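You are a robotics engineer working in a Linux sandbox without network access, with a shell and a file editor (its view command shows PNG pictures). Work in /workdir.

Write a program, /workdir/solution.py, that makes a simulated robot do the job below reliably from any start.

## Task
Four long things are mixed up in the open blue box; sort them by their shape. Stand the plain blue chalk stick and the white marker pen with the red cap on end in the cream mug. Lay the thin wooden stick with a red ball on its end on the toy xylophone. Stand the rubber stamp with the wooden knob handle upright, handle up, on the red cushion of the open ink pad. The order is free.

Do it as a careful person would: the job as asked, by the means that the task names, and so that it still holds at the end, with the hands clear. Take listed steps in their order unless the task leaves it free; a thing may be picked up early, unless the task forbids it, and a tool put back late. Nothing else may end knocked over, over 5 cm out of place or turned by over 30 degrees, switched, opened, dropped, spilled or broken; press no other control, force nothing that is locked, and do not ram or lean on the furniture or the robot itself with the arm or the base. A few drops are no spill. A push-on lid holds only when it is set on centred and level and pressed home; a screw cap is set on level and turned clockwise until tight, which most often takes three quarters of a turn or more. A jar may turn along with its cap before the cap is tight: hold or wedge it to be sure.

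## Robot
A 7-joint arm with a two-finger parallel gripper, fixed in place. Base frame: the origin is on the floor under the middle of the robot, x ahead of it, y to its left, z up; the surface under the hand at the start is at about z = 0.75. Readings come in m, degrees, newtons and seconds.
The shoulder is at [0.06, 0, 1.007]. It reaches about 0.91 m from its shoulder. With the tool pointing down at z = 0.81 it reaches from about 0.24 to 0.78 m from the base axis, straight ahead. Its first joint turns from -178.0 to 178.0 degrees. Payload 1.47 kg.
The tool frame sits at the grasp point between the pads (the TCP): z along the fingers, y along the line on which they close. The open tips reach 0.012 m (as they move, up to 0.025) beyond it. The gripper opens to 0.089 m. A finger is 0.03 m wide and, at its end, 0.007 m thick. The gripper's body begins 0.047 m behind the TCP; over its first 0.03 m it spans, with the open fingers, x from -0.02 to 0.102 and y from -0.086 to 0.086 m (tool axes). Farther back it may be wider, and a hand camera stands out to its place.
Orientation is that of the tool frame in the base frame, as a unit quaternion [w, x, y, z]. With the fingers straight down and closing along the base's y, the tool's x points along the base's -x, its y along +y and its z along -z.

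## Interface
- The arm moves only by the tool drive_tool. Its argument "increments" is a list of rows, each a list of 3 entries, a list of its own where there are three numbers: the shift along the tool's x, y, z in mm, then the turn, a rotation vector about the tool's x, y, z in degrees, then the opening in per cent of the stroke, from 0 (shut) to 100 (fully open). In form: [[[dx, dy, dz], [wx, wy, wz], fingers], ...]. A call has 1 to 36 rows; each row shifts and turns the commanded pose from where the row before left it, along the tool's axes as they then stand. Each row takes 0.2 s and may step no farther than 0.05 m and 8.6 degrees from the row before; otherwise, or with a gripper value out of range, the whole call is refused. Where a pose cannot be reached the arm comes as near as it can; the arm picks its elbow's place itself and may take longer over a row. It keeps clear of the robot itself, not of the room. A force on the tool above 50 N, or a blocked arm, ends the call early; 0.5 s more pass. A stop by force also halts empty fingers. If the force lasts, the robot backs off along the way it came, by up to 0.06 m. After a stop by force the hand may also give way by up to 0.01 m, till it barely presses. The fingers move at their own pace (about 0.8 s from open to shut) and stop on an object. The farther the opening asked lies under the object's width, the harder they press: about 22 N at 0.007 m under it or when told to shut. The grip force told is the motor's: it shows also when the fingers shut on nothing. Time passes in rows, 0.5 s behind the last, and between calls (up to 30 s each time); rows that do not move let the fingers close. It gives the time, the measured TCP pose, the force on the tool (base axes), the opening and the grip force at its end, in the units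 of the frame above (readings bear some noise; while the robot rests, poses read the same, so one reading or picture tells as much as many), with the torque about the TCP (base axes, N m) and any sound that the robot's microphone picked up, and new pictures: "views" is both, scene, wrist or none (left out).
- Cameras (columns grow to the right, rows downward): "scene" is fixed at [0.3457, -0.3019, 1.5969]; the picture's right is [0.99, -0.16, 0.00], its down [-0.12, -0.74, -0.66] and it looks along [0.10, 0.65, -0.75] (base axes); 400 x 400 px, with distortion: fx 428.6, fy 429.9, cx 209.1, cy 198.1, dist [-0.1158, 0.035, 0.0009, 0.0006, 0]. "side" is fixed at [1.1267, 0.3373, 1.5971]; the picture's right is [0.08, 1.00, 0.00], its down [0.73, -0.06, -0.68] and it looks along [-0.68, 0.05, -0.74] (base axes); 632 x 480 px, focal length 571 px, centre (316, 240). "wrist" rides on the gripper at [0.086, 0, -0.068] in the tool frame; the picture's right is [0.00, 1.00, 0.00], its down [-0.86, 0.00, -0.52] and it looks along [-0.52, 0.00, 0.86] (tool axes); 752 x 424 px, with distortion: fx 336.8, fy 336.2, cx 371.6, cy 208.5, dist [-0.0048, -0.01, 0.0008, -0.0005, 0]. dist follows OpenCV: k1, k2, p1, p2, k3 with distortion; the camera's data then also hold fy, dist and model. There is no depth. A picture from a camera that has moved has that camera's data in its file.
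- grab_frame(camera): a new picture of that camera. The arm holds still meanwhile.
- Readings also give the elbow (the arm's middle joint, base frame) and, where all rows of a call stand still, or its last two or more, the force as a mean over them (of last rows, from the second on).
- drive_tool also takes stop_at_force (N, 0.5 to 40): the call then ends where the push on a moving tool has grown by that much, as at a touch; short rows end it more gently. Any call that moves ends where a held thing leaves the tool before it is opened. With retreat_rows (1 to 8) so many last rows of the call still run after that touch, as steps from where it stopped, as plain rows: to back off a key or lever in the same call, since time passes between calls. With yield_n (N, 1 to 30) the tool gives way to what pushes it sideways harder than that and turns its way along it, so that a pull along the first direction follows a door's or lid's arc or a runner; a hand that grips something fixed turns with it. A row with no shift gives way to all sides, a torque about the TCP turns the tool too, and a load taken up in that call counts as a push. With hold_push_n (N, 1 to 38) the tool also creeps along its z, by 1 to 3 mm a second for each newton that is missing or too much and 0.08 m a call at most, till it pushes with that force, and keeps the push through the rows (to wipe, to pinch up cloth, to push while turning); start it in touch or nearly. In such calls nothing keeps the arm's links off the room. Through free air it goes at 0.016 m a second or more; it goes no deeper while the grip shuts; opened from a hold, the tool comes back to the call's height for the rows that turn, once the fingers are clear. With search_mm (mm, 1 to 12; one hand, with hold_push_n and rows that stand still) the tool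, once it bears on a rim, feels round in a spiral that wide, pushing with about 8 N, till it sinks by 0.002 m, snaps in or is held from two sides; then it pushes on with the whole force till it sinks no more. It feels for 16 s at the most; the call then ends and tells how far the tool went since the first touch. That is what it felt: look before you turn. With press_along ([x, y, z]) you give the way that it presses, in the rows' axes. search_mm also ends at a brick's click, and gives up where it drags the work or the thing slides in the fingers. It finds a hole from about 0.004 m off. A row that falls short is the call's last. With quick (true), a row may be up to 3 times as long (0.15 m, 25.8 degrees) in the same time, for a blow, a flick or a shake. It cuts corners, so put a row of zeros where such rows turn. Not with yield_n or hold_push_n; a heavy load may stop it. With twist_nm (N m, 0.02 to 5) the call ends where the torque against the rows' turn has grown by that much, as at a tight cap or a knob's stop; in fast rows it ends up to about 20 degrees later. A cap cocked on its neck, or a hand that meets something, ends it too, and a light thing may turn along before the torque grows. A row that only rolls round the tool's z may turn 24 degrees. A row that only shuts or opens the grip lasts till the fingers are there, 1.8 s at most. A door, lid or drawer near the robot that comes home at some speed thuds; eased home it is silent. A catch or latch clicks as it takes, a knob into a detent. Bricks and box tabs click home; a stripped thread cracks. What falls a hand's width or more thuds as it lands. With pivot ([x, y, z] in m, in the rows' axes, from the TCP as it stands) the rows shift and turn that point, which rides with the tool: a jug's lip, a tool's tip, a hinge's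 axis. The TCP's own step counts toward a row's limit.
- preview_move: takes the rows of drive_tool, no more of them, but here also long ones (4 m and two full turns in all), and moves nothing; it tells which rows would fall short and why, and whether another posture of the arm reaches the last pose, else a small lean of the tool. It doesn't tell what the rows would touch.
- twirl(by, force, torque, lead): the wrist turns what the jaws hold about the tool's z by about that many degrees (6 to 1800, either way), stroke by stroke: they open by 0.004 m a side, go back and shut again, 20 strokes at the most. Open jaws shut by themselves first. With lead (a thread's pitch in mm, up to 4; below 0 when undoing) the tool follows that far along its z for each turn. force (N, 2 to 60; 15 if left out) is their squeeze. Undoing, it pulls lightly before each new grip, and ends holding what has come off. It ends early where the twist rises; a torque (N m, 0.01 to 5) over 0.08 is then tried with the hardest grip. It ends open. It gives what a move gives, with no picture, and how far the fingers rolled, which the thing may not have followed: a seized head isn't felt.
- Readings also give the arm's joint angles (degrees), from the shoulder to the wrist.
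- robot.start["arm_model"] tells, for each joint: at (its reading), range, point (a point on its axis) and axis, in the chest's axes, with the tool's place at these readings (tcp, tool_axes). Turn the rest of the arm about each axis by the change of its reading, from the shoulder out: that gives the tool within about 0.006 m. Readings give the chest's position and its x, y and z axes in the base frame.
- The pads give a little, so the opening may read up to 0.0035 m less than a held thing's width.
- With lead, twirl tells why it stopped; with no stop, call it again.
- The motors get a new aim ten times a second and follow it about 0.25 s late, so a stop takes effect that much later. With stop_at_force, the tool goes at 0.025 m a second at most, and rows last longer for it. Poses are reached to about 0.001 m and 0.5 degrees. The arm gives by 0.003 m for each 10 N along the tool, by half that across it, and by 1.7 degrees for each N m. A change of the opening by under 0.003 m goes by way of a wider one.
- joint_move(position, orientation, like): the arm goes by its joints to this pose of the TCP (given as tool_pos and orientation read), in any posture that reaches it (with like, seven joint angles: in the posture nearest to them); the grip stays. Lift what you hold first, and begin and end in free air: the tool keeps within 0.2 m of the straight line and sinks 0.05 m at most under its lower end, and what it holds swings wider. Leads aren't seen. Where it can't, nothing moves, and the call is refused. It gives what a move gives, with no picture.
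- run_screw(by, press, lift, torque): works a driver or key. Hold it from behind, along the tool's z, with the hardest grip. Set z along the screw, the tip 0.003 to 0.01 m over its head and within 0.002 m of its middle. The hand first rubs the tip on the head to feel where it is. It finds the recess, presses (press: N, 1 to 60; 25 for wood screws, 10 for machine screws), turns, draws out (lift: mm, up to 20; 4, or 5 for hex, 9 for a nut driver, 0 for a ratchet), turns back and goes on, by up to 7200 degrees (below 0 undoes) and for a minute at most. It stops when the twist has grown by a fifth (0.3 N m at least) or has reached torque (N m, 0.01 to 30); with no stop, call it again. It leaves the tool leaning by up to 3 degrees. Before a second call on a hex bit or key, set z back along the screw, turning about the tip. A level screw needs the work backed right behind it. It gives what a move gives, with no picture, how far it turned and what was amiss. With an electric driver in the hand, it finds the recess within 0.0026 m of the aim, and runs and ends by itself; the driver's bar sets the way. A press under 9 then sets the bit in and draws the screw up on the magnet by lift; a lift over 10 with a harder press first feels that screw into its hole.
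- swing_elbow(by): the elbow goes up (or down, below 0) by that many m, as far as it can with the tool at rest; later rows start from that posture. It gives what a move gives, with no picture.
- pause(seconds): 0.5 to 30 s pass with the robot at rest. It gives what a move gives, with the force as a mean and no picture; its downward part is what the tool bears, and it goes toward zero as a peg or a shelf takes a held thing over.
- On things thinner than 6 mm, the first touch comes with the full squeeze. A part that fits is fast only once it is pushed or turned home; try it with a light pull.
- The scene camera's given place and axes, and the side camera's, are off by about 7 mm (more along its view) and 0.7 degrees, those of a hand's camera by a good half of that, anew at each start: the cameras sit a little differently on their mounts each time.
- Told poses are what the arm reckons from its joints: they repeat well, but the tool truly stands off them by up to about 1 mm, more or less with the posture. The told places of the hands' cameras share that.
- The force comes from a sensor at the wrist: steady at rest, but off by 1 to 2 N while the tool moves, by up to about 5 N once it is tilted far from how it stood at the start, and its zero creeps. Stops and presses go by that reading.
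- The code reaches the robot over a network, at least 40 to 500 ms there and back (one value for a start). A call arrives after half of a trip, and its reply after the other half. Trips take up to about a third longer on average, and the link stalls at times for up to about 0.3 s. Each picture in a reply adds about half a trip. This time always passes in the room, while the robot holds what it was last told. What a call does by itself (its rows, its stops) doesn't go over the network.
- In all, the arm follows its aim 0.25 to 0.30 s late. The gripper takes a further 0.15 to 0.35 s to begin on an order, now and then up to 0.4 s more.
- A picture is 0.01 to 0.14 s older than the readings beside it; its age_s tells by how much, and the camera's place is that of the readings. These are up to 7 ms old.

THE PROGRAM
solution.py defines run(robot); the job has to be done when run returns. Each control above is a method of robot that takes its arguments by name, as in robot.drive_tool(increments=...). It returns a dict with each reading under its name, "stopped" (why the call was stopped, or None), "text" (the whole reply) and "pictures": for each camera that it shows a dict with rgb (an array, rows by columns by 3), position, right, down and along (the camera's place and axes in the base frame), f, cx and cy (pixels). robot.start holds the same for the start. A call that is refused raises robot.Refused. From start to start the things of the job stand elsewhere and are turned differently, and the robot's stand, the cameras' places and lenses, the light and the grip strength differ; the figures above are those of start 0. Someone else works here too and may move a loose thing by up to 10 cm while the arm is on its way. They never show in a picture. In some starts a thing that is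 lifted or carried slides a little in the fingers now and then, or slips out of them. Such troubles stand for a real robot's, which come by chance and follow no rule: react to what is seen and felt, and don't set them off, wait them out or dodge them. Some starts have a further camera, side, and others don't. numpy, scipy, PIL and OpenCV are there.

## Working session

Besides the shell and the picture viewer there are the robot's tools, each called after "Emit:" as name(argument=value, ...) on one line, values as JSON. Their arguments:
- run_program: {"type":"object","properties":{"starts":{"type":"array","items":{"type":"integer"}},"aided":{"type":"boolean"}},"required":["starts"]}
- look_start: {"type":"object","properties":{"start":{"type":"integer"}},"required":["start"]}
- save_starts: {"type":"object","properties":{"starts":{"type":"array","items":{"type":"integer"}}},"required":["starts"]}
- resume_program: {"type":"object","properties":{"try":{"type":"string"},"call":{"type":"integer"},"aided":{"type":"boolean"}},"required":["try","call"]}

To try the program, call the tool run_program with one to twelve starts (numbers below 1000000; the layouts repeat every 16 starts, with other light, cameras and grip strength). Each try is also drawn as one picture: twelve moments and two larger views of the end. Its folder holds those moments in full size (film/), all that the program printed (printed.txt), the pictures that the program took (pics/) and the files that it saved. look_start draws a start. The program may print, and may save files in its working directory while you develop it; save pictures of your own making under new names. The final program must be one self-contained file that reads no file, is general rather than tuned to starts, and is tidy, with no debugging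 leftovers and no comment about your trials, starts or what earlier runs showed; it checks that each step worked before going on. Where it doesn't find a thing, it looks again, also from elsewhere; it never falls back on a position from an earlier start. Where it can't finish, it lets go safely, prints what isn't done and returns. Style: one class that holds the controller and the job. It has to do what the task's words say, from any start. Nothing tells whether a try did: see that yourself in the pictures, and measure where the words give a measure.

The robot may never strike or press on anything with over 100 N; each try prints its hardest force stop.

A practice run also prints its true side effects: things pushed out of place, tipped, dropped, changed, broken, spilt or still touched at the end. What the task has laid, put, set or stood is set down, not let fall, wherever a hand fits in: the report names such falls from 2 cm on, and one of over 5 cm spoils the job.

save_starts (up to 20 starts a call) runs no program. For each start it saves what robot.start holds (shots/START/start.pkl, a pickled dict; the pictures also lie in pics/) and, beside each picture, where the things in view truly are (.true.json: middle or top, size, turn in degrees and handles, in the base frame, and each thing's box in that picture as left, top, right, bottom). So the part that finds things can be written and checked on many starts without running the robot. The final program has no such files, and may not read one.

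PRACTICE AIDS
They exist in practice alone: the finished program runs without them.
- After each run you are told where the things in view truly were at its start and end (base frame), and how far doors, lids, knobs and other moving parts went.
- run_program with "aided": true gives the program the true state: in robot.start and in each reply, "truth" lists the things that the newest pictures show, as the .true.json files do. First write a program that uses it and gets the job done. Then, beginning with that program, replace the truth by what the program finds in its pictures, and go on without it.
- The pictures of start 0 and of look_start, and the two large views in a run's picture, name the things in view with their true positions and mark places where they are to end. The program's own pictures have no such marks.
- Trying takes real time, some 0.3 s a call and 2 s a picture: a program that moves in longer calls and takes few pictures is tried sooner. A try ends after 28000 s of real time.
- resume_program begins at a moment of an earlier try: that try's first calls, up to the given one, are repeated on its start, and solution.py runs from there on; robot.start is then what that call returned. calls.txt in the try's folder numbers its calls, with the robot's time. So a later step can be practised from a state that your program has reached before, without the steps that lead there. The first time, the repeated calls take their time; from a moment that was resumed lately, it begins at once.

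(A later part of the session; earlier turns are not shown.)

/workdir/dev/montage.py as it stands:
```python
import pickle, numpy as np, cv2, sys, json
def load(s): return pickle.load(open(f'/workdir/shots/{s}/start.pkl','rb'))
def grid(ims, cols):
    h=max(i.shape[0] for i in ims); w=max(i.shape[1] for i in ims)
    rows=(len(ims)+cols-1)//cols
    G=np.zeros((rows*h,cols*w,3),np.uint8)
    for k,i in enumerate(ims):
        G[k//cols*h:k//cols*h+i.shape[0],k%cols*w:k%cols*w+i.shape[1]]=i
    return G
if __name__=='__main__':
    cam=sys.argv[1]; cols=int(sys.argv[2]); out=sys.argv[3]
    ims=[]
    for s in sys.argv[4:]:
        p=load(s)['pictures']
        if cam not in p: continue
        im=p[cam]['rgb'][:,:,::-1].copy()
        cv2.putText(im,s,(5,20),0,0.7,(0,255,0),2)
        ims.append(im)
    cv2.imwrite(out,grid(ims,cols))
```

```bash
cd /workdir; cat src/f_job.py; cat dev/debug.py
```

```text
# ----------------------------------------------------------------- the job

SURE = {"blue box": 0.5, "mug": 0.62, "ink pad": 0.45, "xylophone": 0.6,
        "chalk": 0.55, "stamp": 0.5, "mallet": 0.6, "marker": 0.5}   # the least score of a true sighting
ATTEMPTS = 5


class Sorter:
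    """Sorts the four long things out of the blue box. A step that fails raises RuntimeError."""

    def __init__(self, robot):
        self.robot, self.reading = robot, robot.start
        self.arm = make_arm(robot.start["arm_model"], np.array(robot.start["chest position"]))
        picture = robot.start["pictures"]["wrist"]
        self.white = table_white(picture["rgb"])
        self.mount = invert(self.tool) @ told_pose(picture)
        self.opening = STROKE
        self.poses = {}      # by name, where each thing was last seen
        self.clutter = None
        self.load = None     # the thing in the fingers
        self.held = None     # its pose in the tool frame
        self.width = None    # its width between the fingers

    # ---- moving

    @property
    def tool(self):
        pose = shift(*self.reading["tool_pos"])
        pose[:3, :3] = Rotation.from_quat(np.roll(self.reading["orientation"], -1)).as_matrix()
        return pose

    def still_row(self):
        return [[0, 0, 0], [0, 0, 0], 100 * self.opening / STROKE]

    def drive(self, poses, **options):
        """Moves the tool through poses, or till it is stopped."""
        before = np.r_[self.tool[None], poses[:-1]]
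        rows = [[(1000 * step[:3, 3]).tolist(), np.degrees(turning(np.eye(4), step)).tolist(), self.still_row()[2]]
                for step in invert(before) @ poses] + [self.still_row()]
        for first in range(0, len(rows), 36):
            self.reading = self.robot.drive_tool(increments=rows[first:first + 36], **options)
            if self.reading["stopped"]:
                break

    def check_move(self):
        self.check_grip()
        if self.reading["stopped"]:
            raise RuntimeError(f"a move has ended early: {self.reading['stopped']}")

    def move(self, poses, **options):
        """Moves the tool through poses, all the way and without losing its load."""
        self.drive(poses, **options)
        self.check_move()

    def set_fingers(self, opening):
        self.opening = min(opening, STROKE)
        self.reading = self.robot.drive_tool(increments=[self.still_row()] * 3)

    def check_grip(self):
        if self.load and self.reading["gripper_width"] < 0.5 * self.width:
            item, self.load = self.load, None
            self.poses[item.name] = self.tool @ self.held
            raise RuntimeError(f"the {item.name} has slipped out")

    def extent(self):
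        """The corners of the hand and its load, in the tool frame."""
        bodies = finger_bodies(0.0) + finger_bodies(STROKE) + hand_bodies(STROKE)
        return np.concatenate(bodies + ([carry(self.held, self.load.points)] if self.load else []))

    def above(self, tool):
        """The tool pose raised till the hand and its load pass over everything."""
        tops = [carry(self.poses[item.name], item.points)[:, 2].max() for item in self.standing()]
        clear = max(tops + [TABLE + 0.1]) + 0.02
        return shift(z=max(0.0, clear - carry(tool, self.extent())[:, 2].min())) @ tool

    def rise(self):
        goal = self.above(self.tool)
        if apart(self.tool, goal)[0] > 0.005:
            self.move(between(self.tool, goal, 0.012))

    def travel(self, tool):
        """Goes over everything to a tool pose, or to the free air straight above it."""
        self.rise()
        self.swing(self.above(tool))

    def swing(self, goal, splits=3):
        """Goes by the joints, elbow up; by way of a higher pose where the hand would dip or stray."""
        joints, cost = postures(self.arm, goal[None])
        if not np.isfinite(cost[0]):
            raise RuntimeError("a place is out of reach")
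        way = forward(self.arm, np.linspace(self.reading["joint angles"], joints[0], 11))[0]
        dip = max(self.above(pose)[2, 3] - pose[2, 3] for pose in way)
        stray = np.linalg.norm(way[5, :3, 3] - (way[0] + way[-1])[:3, 3] / 2)
        if splits and (dip > 0.008 or stray > 0.12):
            self.swing(shift(z=dip / 2) @ self.above(way[5]), splits - 1)
            self.swing(goal, splits - 1)
            return
        orientation = np.roll(Rotation.from_matrix(goal[:3, :3]).as_quat(), 1)
        try:
            self.reading = self.robot.joint_move(position=goal[:3, 3].tolist(), orientation=orientation.tolist(),
                                                 like=joints[0].tolist())
        except self.robot.Refused as refusal:
            raise RuntimeError(f"the arm can't go there: {refusal}") from None
        self.check_move()

    # ---- looking

    def look(self):
        """A picture from the hand's camera, without the fingers."""
        self.reading = self.robot.drive_tool(increments=[self.still_row()], views="wrist")
        self.check_grip()
        picture = self.reading["pictures"]["wrist"]
        self.white = table_white(picture["rgb"], self.white)
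        view = make_view(picture, self.white, self.tool @ self.mount)
        view.tool = self.tool
        return masked(view, [carry(self.tool, body) for body in finger_bodies(self.reading["gripper_width"])])

    def viewpoint(self, target, distance, offset=(0, 0), yaw=0):
        """A tool pose from which the camera faces a target from above, as nearly as the arm allows.

        offset shifts the camera outward and to the left; yaw turns the picture."""
        bearing = heading(target - self.arm.shoulder)
        frame = shift(*target) @ turn("z", bearing)
        roll, pitch, spin = (grid.ravel() for grid in np.meshgrid(
            np.arange(-30, 31, 7.5), np.arange(-60, 31, 7.5), np.arange(-90, 91, 30.0)))
        cameras = (frame @ turn("x", roll) @ turn("y", pitch) @ turn("z", spin - 90) @ turn("x", 180)
                   @ shift(z=-distance))
        aside = np.copysign(22, -offset[1]) if self.load else 0   # past the load, which fills the middle
        tools = cameras @ turn("y", aside) @ invert(self.mount)
        miss = np.linalg.norm((invert(frame) @ cameras)[:, :2, 3] - offset, axis=1)
        cost = (miss / 0.06) ** 2 + ((spin - yaw) / 60) ** 2
        some = np.argsort(cost)[:500]
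        joints, awkward = postures(self.arm, tools[some])
        cost = cost[some] + awkward + np.abs(joints - self.reading["joint angles"]).max(1) / 300
        if not np.isfinite(cost.min()):
            raise RuntimeError("a place is out of sight")
        return tools[some[cost.argmin()]]

    def look_at(self, target, distance, offset=(0, 0), yaw=0):
        self.travel(self.viewpoint(target, distance, offset, yaw))
        return self.look()

    def standing(self):
        """The things whose places are known, without the one in the fingers."""
        return [item for item in HOLDERS + LONG_THINGS if item.name in self.poses and item is not self.load]

    def bodies(self, item):
        return [carry(self.poses[item.name], body) for body in item.bodies]

    def holder_under(self, point):
        return next((holder for holder in HOLDERS
                     if holder.name in self.poses and over(self.bodies(holder)[0], point)), None)

    def unhidden(self, view, item, place, holder=None):
        """What is left of a view for seeing a thing near a place, given the holder that it is in or on."""
        def in_front(other):
            mine, its = (np.linalg.norm((point - view.pose[:3, 3])[:2]) for point in (place, self.middle(other)))
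            return its < mine + 0.03 or self.holder_under(self.middle(other)) is item

        others = [other for other in self.standing() if other.name in HOMES and other is not item and in_front(other)]
        hidden = [body for other in others for body in self.bodies(other)]
        if self.load and item is not self.load:
            hidden += [carry(view.tool @ self.held, body) for body in self.load.bodies]
        within = None
        if holder is BOX or holder is MUG:
            surface = self.bodies(holder)[1] * [1, 1, 0]
            within = [np.r_[surface + (TABLE + holder.length) * UP, surface + (TABLE + 0.3) * UP]]
        return masked(view, hidden, within, margin=2)

    def middle(self, item):
        return carry(self.poses[item.name], item.middle[None])[0]

    def confirm(self, views, item):
        """Refines where a thing is thought to be; False if the views show that it isn't there."""
        holder = self.holder_under(self.middle(item)) if item.name in HOMES else None
        views = [self.unhidden(view, item, self.middle(item), holder) for view in views]
        if likeness(views, item.parts, self.poses[item.name])[1] < 0.4:
            return True
        pose, score = sighting(views, item, fit(views, item.parts, self.poses[item.name], ON_A_LEVEL))
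        if score > 0.36:
            self.poses[item.name] = pose
        return score > 0.36

    def find(self, views, item, allowed):
        """Searches views for a thing; tells whether it was found."""
        if item.name in HOMES:
            found = [search([self.unhidden(view, item, self.middle(holder), holder) for view in views], item,
                            lambda spots: allowed(spots) & over(self.bodies(holder)[0], spots, 0.01),
                            (TABLE + surface_height(holder),))
                     for holder in HOLDERS if holder is BOX or holder is HOMES[item.name]]
        else:
            found = [search([self.unhidden(view, item, 1e3 * UP + 9) for view in views], item, allowed)]
        pose, score = max(found, key=lambda entry: entry[1])
        if score > SURE[item.name]:
            self.poses[item.name] = pose
        return score > SURE[item.name]

    def survey(self):
        """Finds the holders from high up, then the camera's true mount and the things in the box."""
        bearing = heading(self.tool[:3, 3] - self.arm.shoulder)
        views = []
        for offset in (0, 35, -35, -70, 70, 105, -105):
            target = carry(shift(*self.arm.shoulder[:2]) @ turn("z", bearing + offset), np.array([[0.53, 0, TABLE]]))[0]
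            views.append(self.look_at(target, 0.58))
            if len(views) >= 3 and all([holder.name in self.poses or self.find(views, holder, around(self.arm.shoulder, 1.0))
                                        for holder in HOLDERS]):
                break
        if BOX.name not in self.poses:
            raise RuntimeError("the blue box is not to be seen")
        close = [self.look_at(self.middle(BOX), 0.33, offset, yaw)
                 for offset, yaw in (((-0.04, 0.04), -80), ((-0.06, 0), 0), ((-0.04, -0.04), 80))]
        correction, self.poses[BOX.name] = fit_camera(views + close, BOX.parts, self.poses[BOX.name])
        self.mount = self.mount @ correction
        self.clutter = clutter_heights(views + close)
        for item in LONG_THINGS:
            self.find(close, item, around(self.middle(BOX), 0.2))

    def locate(self, item):
        """Looks at a thing from two sides and notes where it is now."""
        target = self.middle(item)
        views = [self.look_at(target, 0.3, (-0.02, side)) for side in (0.05, -0.05)]
        if not (self.confirm(views, item) or self.find(views, item, around(target, 0.25))):
            raise RuntimeError(f"the {item.name} is not to be seen")

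    def check_hold(self, view):
        """Notes how the load sits between the fingers now."""
        pass

    # ---- handling

    def world(self, item):
        """The planner's picture of everything but one thing."""
        bodies = [body for other in self.standing() if other is not item for body in self.bodies(other)]
        return make_world(self.arm, {other.name: self.poses[other.name] for other in self.standing()},
                          bodies, self.clutter)

    def descend(self, aim, watched, heights):
        """Comes down in steps to heights above the tool pose that aim gives, with a look before each."""
        planned = aim()
        self.travel(planned)
        for height in heights:
            view = self.look()
            if self.load:
                self.check_hold(view)
            if not self.confirm([view], watched):
                raise RuntimeError(f"the {watched.name} has moved")
            distance, angle = apart(planned, aim())
            if distance > 0.008 or angle > 8:
                raise RuntimeError(f"the way to the {watched.name} has changed")
            level = shift(z=self.tool[2, 3] - aim()[2, 3]) @ aim()
            self.move(np.r_[between(self.tool, level, 0.004), between(level, shift(z=height) @ aim(), 0.005)],
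                      stop_at_force=6)

    def take(self, item):
        world = self.world(item)
        holds = grasps(world, item, self.poses[item.name])
        choice = plan(world, item, holds)[0]
        held, width = holds.held[choice], holds.widths[choice]
        self.set_fingers(holds.openings[choice])
        self.descend(lambda: self.poses[item.name] @ invert(held), item, (0.04, 0.0))
        self.set_fingers(0.0)
        if not -0.005 < self.reading["gripper_width"] - width < 0.004:
            raise RuntimeError(f"the fingers have missed the {item.name}")
        self.load, self.held, self.width = item, held, width
        self.rise()
        self.check_hold(self.look())

    def set_down(self):
        item = self.load
        hold = SimpleNamespace(held=self.held[None], widths=np.array([self.width]), costs=np.zeros(1))
        _, pose, final = plan(self.world(item), item, hold)
        holder = HOMES[item.name] if final else BOX
        place = invert(self.poses[holder.name]) @ pose

        def aim():
            return self.poses[holder.name] @ place @ invert(self.held)

        self.descend(aim, holder, (0.05, 0.015))
        self.drive(between(self.tool, shift(z=-0.012) @ aim(), 0.001), stop_at_force=3)
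        touched = self.reading["stopped"]
        self.check_hold(self.look())
        if not touched or apart(self.tool, aim())[0] > 0.015:
            raise RuntimeError(f"the {item.name} has not come to rest where it should")
        self.poses[item.name] = self.poses[holder.name] @ place
        self.load = None
        self.set_fingers(self.width + RELEASE_GAP)

    def withdraw(self):
        """Takes the empty hand up into free air and opens it."""
        if self.opening == 0:
            self.set_fingers(self.reading["gripper_width"] + RELEASE_GAP)
        self.rise()
        if self.opening < STROKE:
            self.set_fingers(STROKE)

    def at_home(self, item):
        """Whether a thing was last seen as the task wants it."""
        pose, surface = self.poses[item.name], self.bodies(HOMES[item.name])[1]
        points = carry(pose, item.points)
        if abs(points[:, 2].min() - surface[0, 2]) > 0.015:
            return False
        if item is STAMP:
            return pose[2, 2] > 0.98 and over(surface, carry(pose, item.bodies[0]), 0.001).all()
        if item is MALLET:
            return abs(pose[2, 2]) < 0.2 and over(surface, carry(pose, np.outer((0.05, 0.16), UP))).all()
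        return abs(pose[2, 2]) > 0.75 and over(surface, self.middle(item))

    def sort(self, item):
        """Brings one thing to its place, starting over where a step fails."""
        for _ in range(ATTEMPTS):
            try:
                if not self.load:
                    self.withdraw()
                    self.locate(item)
                    if self.at_home(item):
                        return True
                self.locate(HOMES[item.name])
                if not self.load:
                    self.take(item)
                self.set_down()
            except RuntimeError as setback:
                print(f"{item.name}: {setback}")
        return False

    def run(self):
        self.survey()
        for item in LONG_THINGS:
            if not self.sort(item):
                print(f"not done: {item.name}")
                if self.load:
                    return


def run(robot):
    Sorter(robot).run()


# ======== development only ========
import pickle, time, traceback
np.set_printoptions(precision=4, suppress=True, linewidth=200)
TRUE_NAMES = {"chalk": "chalk stick", "stamp": "rubber stamp", "marker": "marker pen", "mallet": "xylophone mallet",
              "blue box": "gift box", "mug": "mug", "ink pad": "ink pad", "xylophone": "toy xylophone"}
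LOG = []
class Spy:
    def __init__(self, robot):
        self._r = robot; self.start = robot.start; self.Refused = robot.Refused; self.n = 0
    def __getattr__(self, name):
        f = getattr(self._r, name)
        def g(**k):
            r = f(**k); self.n += 1
            if r.get("stopped"): print(f"   [call {self.n} t={r['clock']:.1f}] stopped: {r['stopped'][:70]} F={r['ft_force']} w={r['gripper_width']} z={r['tool_pos'][2]}")
            return r
        return g
class Debug(Sorter):
    def err(self, item, pose):
        t = next((t for t in self.last_truth if t["name"] == TRUE_NAMES[item.name]), None)
        if not t: return ""
        m = carry(pose, item.middle[None])[0]
        if item is PAD: return f"err {1e3*(pose[:2,3]-t['top'][:2]).round(4)}" if 'top' in t else ""
        if item is MUG:
            a = np.radians(t['yaw']); c = np.array(t['centre'][:2]) - 0.0185*np.array([np.cos(a), np.sin(a)]) if 'centre' in t else np.array(t['top'][:2])
            return f"err {1e3*(pose[:2,3]-c).round(4)}"
        return f"err {1e3*(m-t['centre']).round(4)} tilt {t.get('tilt')}" if 'centre' in t else ""
    def look(self):
        v = super().look(); v.number = len(LOG)
        self.last_truth = self.reading.get("truth") or []
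        if isinstance(self.last_truth, dict): self.last_truth = self.last_truth.get("things", [])
        LOG.append(dict(picture=self.reading["pictures"]["wrist"], tool=self.tool, mount=self.mount, white=self.white, width=self.reading["gripper_width"],
                        poses=dict(self.poses), load=self.load and self.load.name, held=self.held, truth=self.last_truth, call=self.robot.n, clock=self.reading["clock"]))
        return v
    def note(self):
        LOG[-1].update(after=dict(self.poses), held_after=self.held)
    def confirm(self, views, item):
        before = self.poses[item.name]; ok = super().confirm(views, item); self.note()
        holder = self.holder_under(self.middle(item)) if item.name in HOMES else None
        sc = likeness([self.unhidden(v, item, self.middle(item), holder) for v in views], item.parts, self.poses[item.name])
        d = apart(before, self.poses[item.name])
        if not ok or d[0] > 0.003 or VERBOSE: print(f"  confirm {item.name} v{[v.number for v in views]} {ok} {sc[0]:.2f}/{sc[1]:.2f} moved {1e3*d[0]:.1f}mm {d[1]:.1f}deg {self.err(item, self.poses[item.name])}")
        return ok
    def find(self, views, item, *a):
        ok = super().find(views, item, *a); self.note()
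        sc = likeness(views, item.parts, self.poses[item.name]) if ok else (0, 0)
        if VERBOSE or len(LOG) > 6 or not ok: print(f"  find {item.name} v{[v.number for v in views]} {ok} {sc[0]:.2f}/{sc[1]:.2f} {self.middle(item).round(3) if ok else ''} {self.err(item, self.poses[item.name]) if ok else ''}")
        return ok
    def check_hold(self, view):
        before = self.held; super().check_hold(view); self.note(); d = apart(before @ shift(*self.load.middle), self.held @ shift(*self.load.middle))
        t = next((t for t in self.last_truth if t["name"] == TRUE_NAMES[self.load.name]), None)
        if t and 'centre' in t:
            off = t['centre'] - carry(self.tool @ self.held, self.load.middle[None])[0] - (0.0035 * UP if self.load is MALLET else 0)
            if np.linalg.norm(off) > 0.004:
                print(f"  SLID {self.load.name} v{view.number} {1e3*off.round(4)} tilt {t['tilt']}"); self.held = invert(self.tool) @ shift(*off) @ self.tool @ self.held
        sc = likeness([view], self.load.parts, self.tool @ self.held)
        if VERBOSE or d[0] > 0.002 or d[1] > 2 or sc[0] < 0.45: print(f"  hold {self.load.name} v{view.number} {sc[0]:.2f}/{sc[1]:.2f} moved {1e3*d[0]:.1f}mm {d[1]:.1f}deg w={self.reading['gripper_width']} {self.err(self.load, self.tool @ self.held)}")
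    def travel(self, tool):
        super().travel(tool); q = postures(self.arm, self.tool[None])[0][0]; d = np.abs(q - self.reading["joint angles"]).max()
        e = apart(self.tool, self.above(tool))
        if d > 12 or e[0] > 0.003 or e[1] > 1: print(f"  travel: off {1e3*e[0]:.1f}mm {e[1]:.1f}deg joints {self.reading['joint angles']} planned {q.round()}")
    def take(self, item):
        print(f"take {item.name} call {self.robot.n} t={self.reading['clock']:.0f}"); super().take(item)
    def set_down(self):
        print(f"set {self.load.name} call {self.robot.n} t={self.reading['clock']:.0f} lean {np.degrees(np.arccos(-self.tool[2,2])):.0f} w={self.reading['gripper_width']} grip={self.reading['gripper_force']}"); super().set_down()
VERBOSE = __VERBOSE__
def run(robot):
    s = Debug(Spy(robot))
    try: s.run()
    except Exception: print(traceback.format_exc(limit=-4))
    print("end t", s.reading["clock"], "calls", s.robot.n, "pics", len(LOG), "cpu", round(time.process_time()))
    for e in LOG: e["picture"] = {**e["picture"], "rgb": cv2.imencode(".png", e["picture"]["rgb"])[1]}
    pickle.dump(dict(log=LOG, clutter=s.clutter, start={k: v for k, v in robot.start.items() if k != "pictures"}), open("log.pkl", "wb"))
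```

```bash
cd /workdir; cat dev/lib.py dev/sv.py dev/t5.py dev/ed.py
```

```text
import sys,glob,json,pickle,time
sys.path.insert(0,'/workdir/dev')
from montage import grid,load
for f in sorted(glob.glob('/workdir/src/[a-f]_*.py')): exec(compile(open(f).read(),f,'exec'))
np.set_printoptions(precision=4,suppress=True,linewidth=200)
def tool_of(r):
    q=r['orientation']; T=shift(*r['tool_pos']); T[:3,:3]=Rotation.from_quat([*q[1:],q[0]]).as_matrix(); return T
def truth_of(s):
    th={}
    for c in ['scene','wrist','side']:
        for t in json.load(open(f'/workdir/shots/{s%16}/pics/000_{c}.true.json'))['things']: th[t['name']]=t
    return th
def tobgr(v,k=200): return np.clip(v.image[:,:,::-1]*k,0,255).astype(np.uint8).copy()
def draw(v,items,k=1,im=None):
    if im is None: im=cv2.resize(tobgr(v),None,fx=k,fy=k,interpolation=cv2.INTER_CUBIC)
    for parts,pose in items:
        for p,pts,n,_ in outline(v,parts,pose):
            for u in project(v,pts): cv2.circle(im,tuple(np.round((u+.5)*k-.5).astype(int).tolist()),0 if k<3 else 1,(0,255,0),-1)
    return im
M0=np.eye(4); M0[:3,:3]=Rotation.from_matrix(np.c_[[0,1,0],[-.856,0,-.517],[-.517,0,.856]]).as_matrix(); M0[:3,3]=[.0864,0,-.0672]
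def dataset(pat='/workdir/runs/00[34]_*/data.pkl'):
    BOXP=[part('navy',cuboid((-.1365,.1365),(-.0865,.0865),(0,.097)))]
    for d in sorted(glob.glob(pat)):
        s=int(d.split('start')[1].split('/')[0]); D=pickle.load(open(d,'rb')); th=truth_of(s); w=None; V=[]
        for t,r in D:
            w=table_white(r['pictures']['wrist']['rgb'],w); v=make_view(r['pictures']['wrist'],w); v.tag=t; V.append(v)
            v.pose=tool_of(r)@M0; v.tool=tool_of(r)
            v.clear=masked(v,[carry(v.tool,cuboid((-.015,.015),(sg*.0444,sg*.053),(-.03,.012))) for sg in(1,-1)]+[carry(v.tool,cuboid((-.015,.015),(sg*.0444,sg*.08),(-.05,-.025))) for sg in(1,-1)],margin=14).clear
        c=th['marker pen']['centre']; T=shift(c[0],c[1],.75)@turn('z',th['marker pen']['yaw']-90)
        C,P=fit_camera([v for v in V if v.tag in('box','survey')],BOXP,T)
        for v in V: v.pose=v.tool@M0@C
        yield s,V,th,T,C,P
def mugc(th):
    t=th['mug']
    if 'top' in t: return np.array(t['top'][:2])
    a=np.radians(t['yaw']); return np.array(t['centre'][:2])-0.0185*np.array([np.cos(a),np.sin(a)])
def padc(th):
    t=th['ink pad']
    if 'top' in t: return np.array(t['top'][:2])
    a=np.radians(t['yaw']-90); return np.array(t['centre'][:2])+0.0365*np.array([np.cos(a),np.sin(a)])
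def rectify(v,T,ex,ey,res):
    X,Y=np.meshgrid(np.arange(-ex,ex,res),np.arange(ey,-ey,-res))
    uv=project(v,carry(T,np.c_[X.ravel(),Y.ravel(),0*X.ravel()])).reshape(*X.shape,2).astype(np.float32)
    return cv2.remap(tobgr(v),uv,None,cv2.INTER_CUBIC)
def ticks(im,ex,ey,res):
    for x in np.arange(-round(ex*100),round(ex*100)+1):
        u=int((x/100+ex)/res); cv2.line(im,(u,0),(u,14 if x%5==0 else 6),(0,255,0)); cv2.line(im,(u,im.shape[0]//2-3),(u,im.shape[0]//2+3),(0,255,0))
    for y in np.arange(-round(ey*100),round(ey*100)+1):
        u=int((ey-y/100)/res); cv2.line(im,(0,u),(14 if y%5==0 else 6,u),(0,255,0)); cv2.line(im,(im.shape[1]//2-3,u),(im.shape[1]//2+3,u),(0,255,0))
    return im
ITEMS={i.name:i for i in HOLDERS+LONG_THINGS}
def loadlog(run):
    d=glob.glob(f'/workdir/runs/{run}/log.pkl') or sorted(glob.glob(f'/workdir/runs/{run}*/log.pkl'))
    return pickle.load(open(d[-1],'rb'))
def view_of(L,n,mount=None):
    e=L['log'][n]; pic={**e['picture'],'rgb':cv2.imdecode(e['picture']['rgb'],1)}
    if mount is None: mount=L['log'][-1]['mount']
    v=make_view(pic,e['white'],e['tool']@mount); v.tool=e['tool']; v.number=n; v.e=e; v.raw=pic['rgb']
    return masked(v,[carry(e['tool'],b) for b in finger_bodies(e['width'])])
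# sv.py cols run:n,n,n run:n ... : logged views with the believed outlines
from lib import *
ims=[]
for arg in sys.argv[2:]:
  run,ns=arg.split(':'); L=loadlog(run)
  for n in ns.split(','):
    n=int(n); v=view_of(L,n); e=v.e; P=e.get('after',e['poses']); items=[(ITEMS[k].parts,p) for k,p in P.items() if k!=e['load']]
    if e['load']: items.append((ITEMS[e['load']].parts,e['tool']@e.get('held_after',e['held'])))
    im=draw(v,items)
    cv2.putText(im,f'{run[4:]} {n}',(8,24),0,.7,(0,255,255),2); ims.append(im)
cv2.imwrite('/workdir/dev/v.png',grid(ims,int(sys.argv[1])))
from lib import *
def poses_of(s):
    th=truth_of(s); st=load(s); arm=make_arm(st['arm_model'],np.array(st['chest position']))
    c=th['marker pen']['centre']; box=shift(c[0],c[1],.75)@turn('z',th['marker pen']['yaw']-90)
    pad=shift(*padc(th),.75)@turn('z',th['ink pad']['yaw']); t=th['toy xylophone']; xy=shift(*t['centre'][:2],.75)@turn('z',t['yaw']+90)
    P={BOX.name:box,PAD.name:pad,XYLOPHONE.name:xy,MUG.name:shift(*mugc(th),.75)}
    for it,n in [(CHALK,'chalk stick'),(STAMP,'rubber stamp'),(MARKER,'marker pen'),(MALLET,'xylophone mallet')]:
        t=th[n]; r=it.rests[0]; P[it.name]=shift(*t['centre'][:2],.754)@turn('z',t['yaw'])@shift(*-carry(r,it.middle[None])[0,:2])@r
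    return arm,P
def world_for(arm,P,it):
    return make_world(arm,P,[carry(P[o.name],b) for o in HOLDERS+LONG_THINGS if o is not it for b in o.bodies],np.full((220,220),.75))
def desc(w,T):
    q,c=postures(w.arm,T[None]); return f'lean {np.degrees(np.arccos(-T[2,2])):.0f} up {T[2,0]:+.1f} q {q[0].round().astype(int)} {c[0]:.1f}'
if __name__=='__main__':
  for s in map(int,sys.argv[1:]):
    arm,P=poses_of(s)
    for it in LONG_THINGS:
      for k in range(3):
        t0=time.time(); w=world_for(arm,P,it); H=grasps(w,it,P[it.name]); t1=time.time()
        try: i,T,final=plan(w,it,H)
        except RuntimeError as e: print(s,e); break
        print(s,it.name,f'{H.costs[i]:.1f} op {H.openings[i]:.3f} at {invert(H.held[i])[2,3]:.3f}',desc(w,P[it.name]@invert(H.held[i])),'->',desc(w,T@invert(H.held[i])),f'{t1-t0:.1f}+{time.time()-t1:.1f}s')
        P[it.name]=T
        if final: break
def edit(p,*pairs):
    p='/workdir/'+p; s=open(p).read()
    for a,b in pairs:
        assert s.count(a)==1,(p,a,s.count(a)); s=s.replace(a,b)
    open(p,'w').write(s)
def swap(p,a,b,new):
    """replace from a up to (not including) b"""
    p='/workdir/'+p; s=open(p).read(); i=s.index(a); j=s.index(b,i+1) if b else len(s)
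    open(p,'w').write(s[:i]+new+s[j:])
```

View /workdir/start0/pics/000_scene.png

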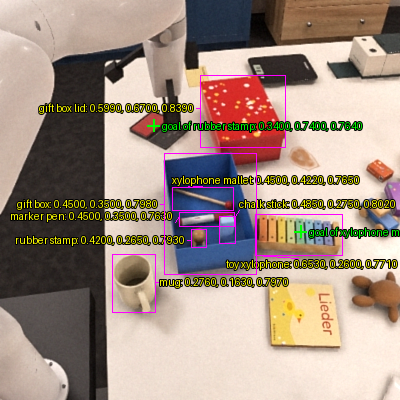

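```bash
cd /workdir; cat runs/010_start3/printed.txt | cut -c1-170; ls runs/010_start3
```

```text
  find blue box v[0, 1, 2] True 0.69/1.00 [ 0.567 -0.133  0.798] 
  find mug v[0, 1, 2] True 0.79/1.00 [ 0.321 -0.09   0.797] err [2.9 9.4]
  find ink pad v[0, 1, 2] True 0.62/1.00 [0.822 0.333 0.758] err [-3.1  7.9]
  find xylophone v[0, 1, 2] True 0.64/1.00 [ 0.684 -0.278  0.77 ] err [ 1.2  9.4 -1. ] tilt 0
  find chalk v[3, 4, 5] True 0.87/1.00 [ 0.538 -0.219  0.802] err [0.7 0.4 0. ] tilt 0
  find stamp v[3, 4, 5] True 0.76/1.00 [ 0.485 -0.179  0.793] err [ 0.7  0.5 -0. ] tilt 0
  find mallet v[3, 4, 5] True 0.94/1.00 [ 0.617 -0.09   0.761] err [-0.4  1.4 -3.5] tilt 0
  find marker v[3, 4, 5] True 0.86/1.00 [ 0.567 -0.14   0.763] err [0.6 1.2 0. ] tilt 0
  confirm chalk v[6, 7] True 0.68/1.00 moved 0.3mm 0.3deg err [0.9 0.4 0. ] tilt 0
  confirm mug v[8, 9] True 0.82/1.00 moved 9.8mm 1.6deg err [-0.2  0.1]
take chalk call 20 t=46
  confirm chalk v[10] True 0.68/1.00 moved 0.7mm 1.3deg err [0.2 0.5 0. ] tilt 0
  confirm chalk v[11] True 0.71/1.00 moved 0.3mm 0.2deg err [0.5 0.3 0. ] tilt 0
  hold chalk v12 0.53/0.96 moved 0.0mm 0.0deg w=0.0195 err [-0.2  0.3  0.4] tilt 0
set chalk call 29 t=66 lean 0 w=0.0195 grip=19.9
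  hold chalk v13 0.64/0.96 moved 0.0mm 0.0deg w=0.0195 err [-0.1  0.5  1. ] tilt 0
  confirm mug v[13] True 0.75/0.83 moved 1.0mm 0.2deg err [0.7 0.7]
  hold chalk v14 0.58/0.96 moved 0.0mm 0.0deg w=0.0195 err [-0.2  0.7  0.8] tilt 1
  confirm mug v[14] True 0.54/0.60 moved 0.5mm 0.1deg err [0.5 0.3]
   [call 35 t=82.0] stopped: stopped in row 16: the force on the tool changed by as much as was ask F=[0.0, 0.3, 0.4] w=0.0195 z=0.8386
  hold chalk v15 0.33/0.96 moved 0.0mm 0.0deg w=0.0195 err [-0.6  0.6  0.5] tilt 0
  confirm chalk v[16, 17] True 0.91/1.00 moved 0.6mm 0.4deg err [-0.   0.4  0. ] tilt 0
  confirm stamp v[18, 19] True 0.77/1.00 moved 0.6mm 0.2deg err [ 0.2  0.4 -0. ] tilt 0
  confirm ink pad v[20, 21] True 0.73/1.00 moved 7.0mm 0.1deg err [-1.1  1.2]
take stamp call 52 t=111
  confirm stamp v[22] True 0.60/1.00 moved 0.7mm 5.1deg err [ 0.5 -0.2 -0. ] tilt 0
  confirm stamp v[23] True 0.52/1.00 moved 0.6mm 0.4deg err [ 0.1  0.2 -0. ] tilt 0
  hold stamp v24 0.59/0.97 moved 0.0mm 0.0deg w=0.0307 err [-0.6 -0.2  0. ] tilt 0
set stamp call 61 t=135 lean 8 w=0.0307 grip=20.0
  hold stamp v25 0.62/0.97 moved 0.0mm 0.0deg w=0.0307 err [ 0.8 -0.3  0.4] tilt 0
  confirm blue box v[25] True 0.97/0.42 moved 0.4mm 0.0deg err [0.2 0.7 0.5] tilt 0
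  hold stamp v26 0.60/0.97 moved 0.0mm 0.0deg w=0.0307 err [0.5 0.5 0.1] tilt 0
  confirm blue box v[26] True 0.67/0.34 moved 0.0mm 0.0deg err [0.2 0.7 0.5] tilt 0
   [call 67 t=154.3] stopped: stopped in row 17: the force on the tool changed by as much as was ask F=[-0.3, -0.2, 0.1] w=0.0307 z=0.8151
  hold stamp v27 0.54/0.97 moved 0.0mm 0.0deg w=0.0307 err [0.7 0.6 0.4] tilt 1
  confirm stamp v[28, 29] True 0.76/1.00 moved 0.3mm 5.9deg err [-0.3  0.5 -0. ] tilt 0
  confirm ink pad v[30, 31] True 0.73/1.00 moved 0.4mm 0.0deg err [-0.9  0.9]
take stamp call 79 t=177
  confirm stamp v[32] True 0.73/1.00 moved 0.6mm 0.4deg err [-0.6  0.  -0. ] tilt 0
  confirm stamp v[33] True 0.67/1.00 moved 0.2mm 0.1deg err [-0.5 -0.1 -0. ] tilt 0
  hold stamp v34 0.71/0.94 moved 0.0mm 0.0deg w=0.03 err [-0.4 -0.1 -0.4] tilt 0
set stamp call 90 t=201 lean 40 w=0.03 grip=20.1
  hold stamp v35 0.71/0.94 moved 0.0mm 0.0deg w=0.03 err [-0.3 -0.3 -0.1] tilt 0
  confirm ink pad v[35] True 0.56/0.14 moved 0.0mm 0.0deg err [-0.9  0.9]
  hold stamp v36 0.72/0.94 moved 0.0mm 0.0deg w=0.03 err [ 0.7  0.4 -0.5] tilt 1
  confirm ink pad v[36] True 0.69/0.25 moved 0.0mm 0.0deg err [-0.9  0.9]
   [call 97 t=219.2] stopped: stopped in row 19: the force on the tool changed by as much as was ask F=[-0.8, -0.7, 0.2] w=0.03 z=0.8246
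  hold stamp v37 0.72/0.94 moved 0.0mm 0.0deg w=0.03 err [-0.2  0.2 -0.4] tilt 0
  confirm stamp v[38, 39] True 0.75/1.00 moved 1.2mm 0.3deg err [-1.5  0.9 -0. ] tilt 0
  confirm mallet v[40, 41] True 0.85/1.00 moved 0.4mm 0.0deg err [-0.6  1.1 -3.5] tilt 0
  confirm xylophone v[42, 43] True 0.99/1.00 moved 8.3mm 0.5deg err [ 0.6  1.1 -1. ] tilt 0
take mallet call 113 t=247
  confirm mallet v[44] True 0.92/1.00 moved 0.3mm 0.1deg err [-0.8  0.7 -3.5] tilt 0
  confirm mallet v[45] True 0.81/1.00 moved 0.5mm 0.1deg err [-0.7  0.2 -3.5] tilt 0
  hold mallet v46 0.83/0.36 moved 0.0mm 0.0deg w=0.008 err [-0.6 -0.1 -3.1] tilt 0
set mallet call 122 t=269 lean 16 w=0.008 grip=20.1
  hold mallet v47 0.83/0.36 moved 0.0mm 0.0deg w=0.008 err [ 0.3  0.9 -3.4] tilt 0
  confirm xylophone v[47] True 1.00/0.52 moved 0.6mm 0.0deg err [ 0.1  1.4 -1. ] tilt 0
  hold mallet v48 0.80/0.36 moved 0.0mm 0.0deg w=0.008 err [-0.4  0.8 -3. ] tilt 0
  confirm xylophone v[48] True 0.97/0.51 moved 0.5mm 0.0deg err [ 0.2  0.9 -1. ] tilt 0
   [call 128 t=284.4] stopped: stopped in row 18: the force on the tool changed by as much as was ask F=[-0.5, -0.2, 0.2] w=0.008 z=0.8211
  hold mallet v49 0.80/0.36 moved 0.0mm 0.0deg w=0.008 err [ 0.4  0.2 -3.5] tilt 0
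  confirm mallet v[50, 51] True 0.99/1.00 moved 1.5mm 0.4deg err [-0.3  0.8 -4.5] tilt 0
  confirm marker v[52, 53] True 0.77/1.00 moved 0.5mm 0.1deg err [0.3 0.9 0. ] tilt 0
  confirm mug v[54, 55] True 0.56/0.75 moved 0.7mm 0.9deg err [-0.1  0.8]
take marker call 144 t=313
  confirm marker v[56] True 0.68/0.84 moved 1.1mm 0.1deg err [1.4 1.  0. ] tilt 0
  confirm marker v[57] True 0.49/0.86 moved 0.3mm 1.5deg err [ 0.4 -0.   0. ] tilt 0
  hold marker v58 0.61/0.82 moved 0.0mm 0.0deg w=0.0168 err [0.9 0.4 0.2] tilt 1
set marker call 153 t=337 lean 0 w=0.0168 grip=19.3
  hold marker v59 0.64/0.82 moved 0.0mm 0.0deg w=0.0165 err [-0.7  1.3  0.3] tilt 1
  confirm blue box v[59] True 0.81/0.50 moved 0.3mm 0.0deg err [-0.1  0.6  0.5] tilt 0
  hold marker v60 0.40/0.82 moved 0.0mm 0.0deg w=0.0165 err [-0.2  1.2 -0.1] tilt 1
  confirm blue box v[60] True 0.63/0.50 moved 1.3mm 1.1deg err [-1.4  0.9  0.5] tilt 0
   [call 159 t=355.9] stopped: stopped in row 16: the force on the tool changed by as much as was ask F=[0.0, -0.6, 0.5] w=0.0165 z=0.7813
  hold marker v61 0.15/0.82 moved 0.0mm 0.0deg w=0.0165 err [-0.7  1.5  0.4] tilt 1
  confirm marker v[62, 63] True 0.83/1.00 moved 0.7mm 0.2deg err [-1.1  1.2 -0. ] tilt 0
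  confirm mug v[64, 65] True 0.55/0.75 moved 0.3mm 0.3deg err [0.1 0.5]
take marker call 171 t=378
  confirm marker v[66] True 0.80/1.00 moved 0.2mm 0.1deg err [-0.9  0.9 -0. ] tilt 0
  confirm marker v[67] True 0.72/1.00 moved 0.4mm 0.1deg err [-0.7  0.7 -0. ] tilt 0
  hold marker v68 0.18/0.72 moved 0.0mm 0.0deg w=0.02 err [-0.6  0.3 -0.5] tilt 0
set marker call 180 t=400 lean 32 w=0.02 grip=19.5
  hold marker v69 0.17/0.72 moved 0.0mm 0.0deg w=0.02 err [-0.1  0.3 -0.5] tilt 90
  confirm mug v[69] True 0.00/0.00 moved 0.0mm 0.0deg err [0.1 0.5]
  hold marker v70 0.13/0.72 moved 0.0mm 0.0deg w=0.02 err [-0.   0.3 -0.4] tilt 90
  confirm mug v[70] True 0.27/0.32 moved 0.0mm 0.0deg err [0.1 0.5]
   [call 188 t=420.6] stopped: stopped in row 19: the force on the tool changed by as much as was ask F=[1.2, 0.3, 1.0] w=0.02 z=0.8811
  hold marker v71 0.10/0.72 moved 0.0mm 0.0deg w=0.02 err [-0.4 -0.4 -0.7] tilt 90
  confirm marker v[72, 73] False 0.21/0.83 moved 0.0mm 0.0deg err [-0.4  0.3  0.5] tilt 90
  find marker v[72, 73] False 0.00/0.00  
marker: the marker is not to be seen
  confirm marker v[74, 75] False 0.23/0.83 moved 0.0mm 0.0deg err [-0.4  0.3  0.5] tilt 90
  find marker v[74, 75] False 0.00/0.00  
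marker: the marker is not to be seen
  confirm marker v[76, 77] False 0.21/0.83 moved 0.0mm 0.0deg err [-0.4  0.3  0.5] tilt 90
  find marker v[76, 77] False 0.00/0.00  
marker: the marker is not to be seen
not done: marker
end t 447.6 calls 204 pics 78 cpu 21
calls.txt
film
film.png
log.pkl
pics
printed.txt
solution.py
```

```bash
cd /workdir/dev; export OMP_NUM_THREADS=1; python3 sv.py 3 010_start3:4,12,15,24,36,46,58,68,72
```

```text
(no output)
```

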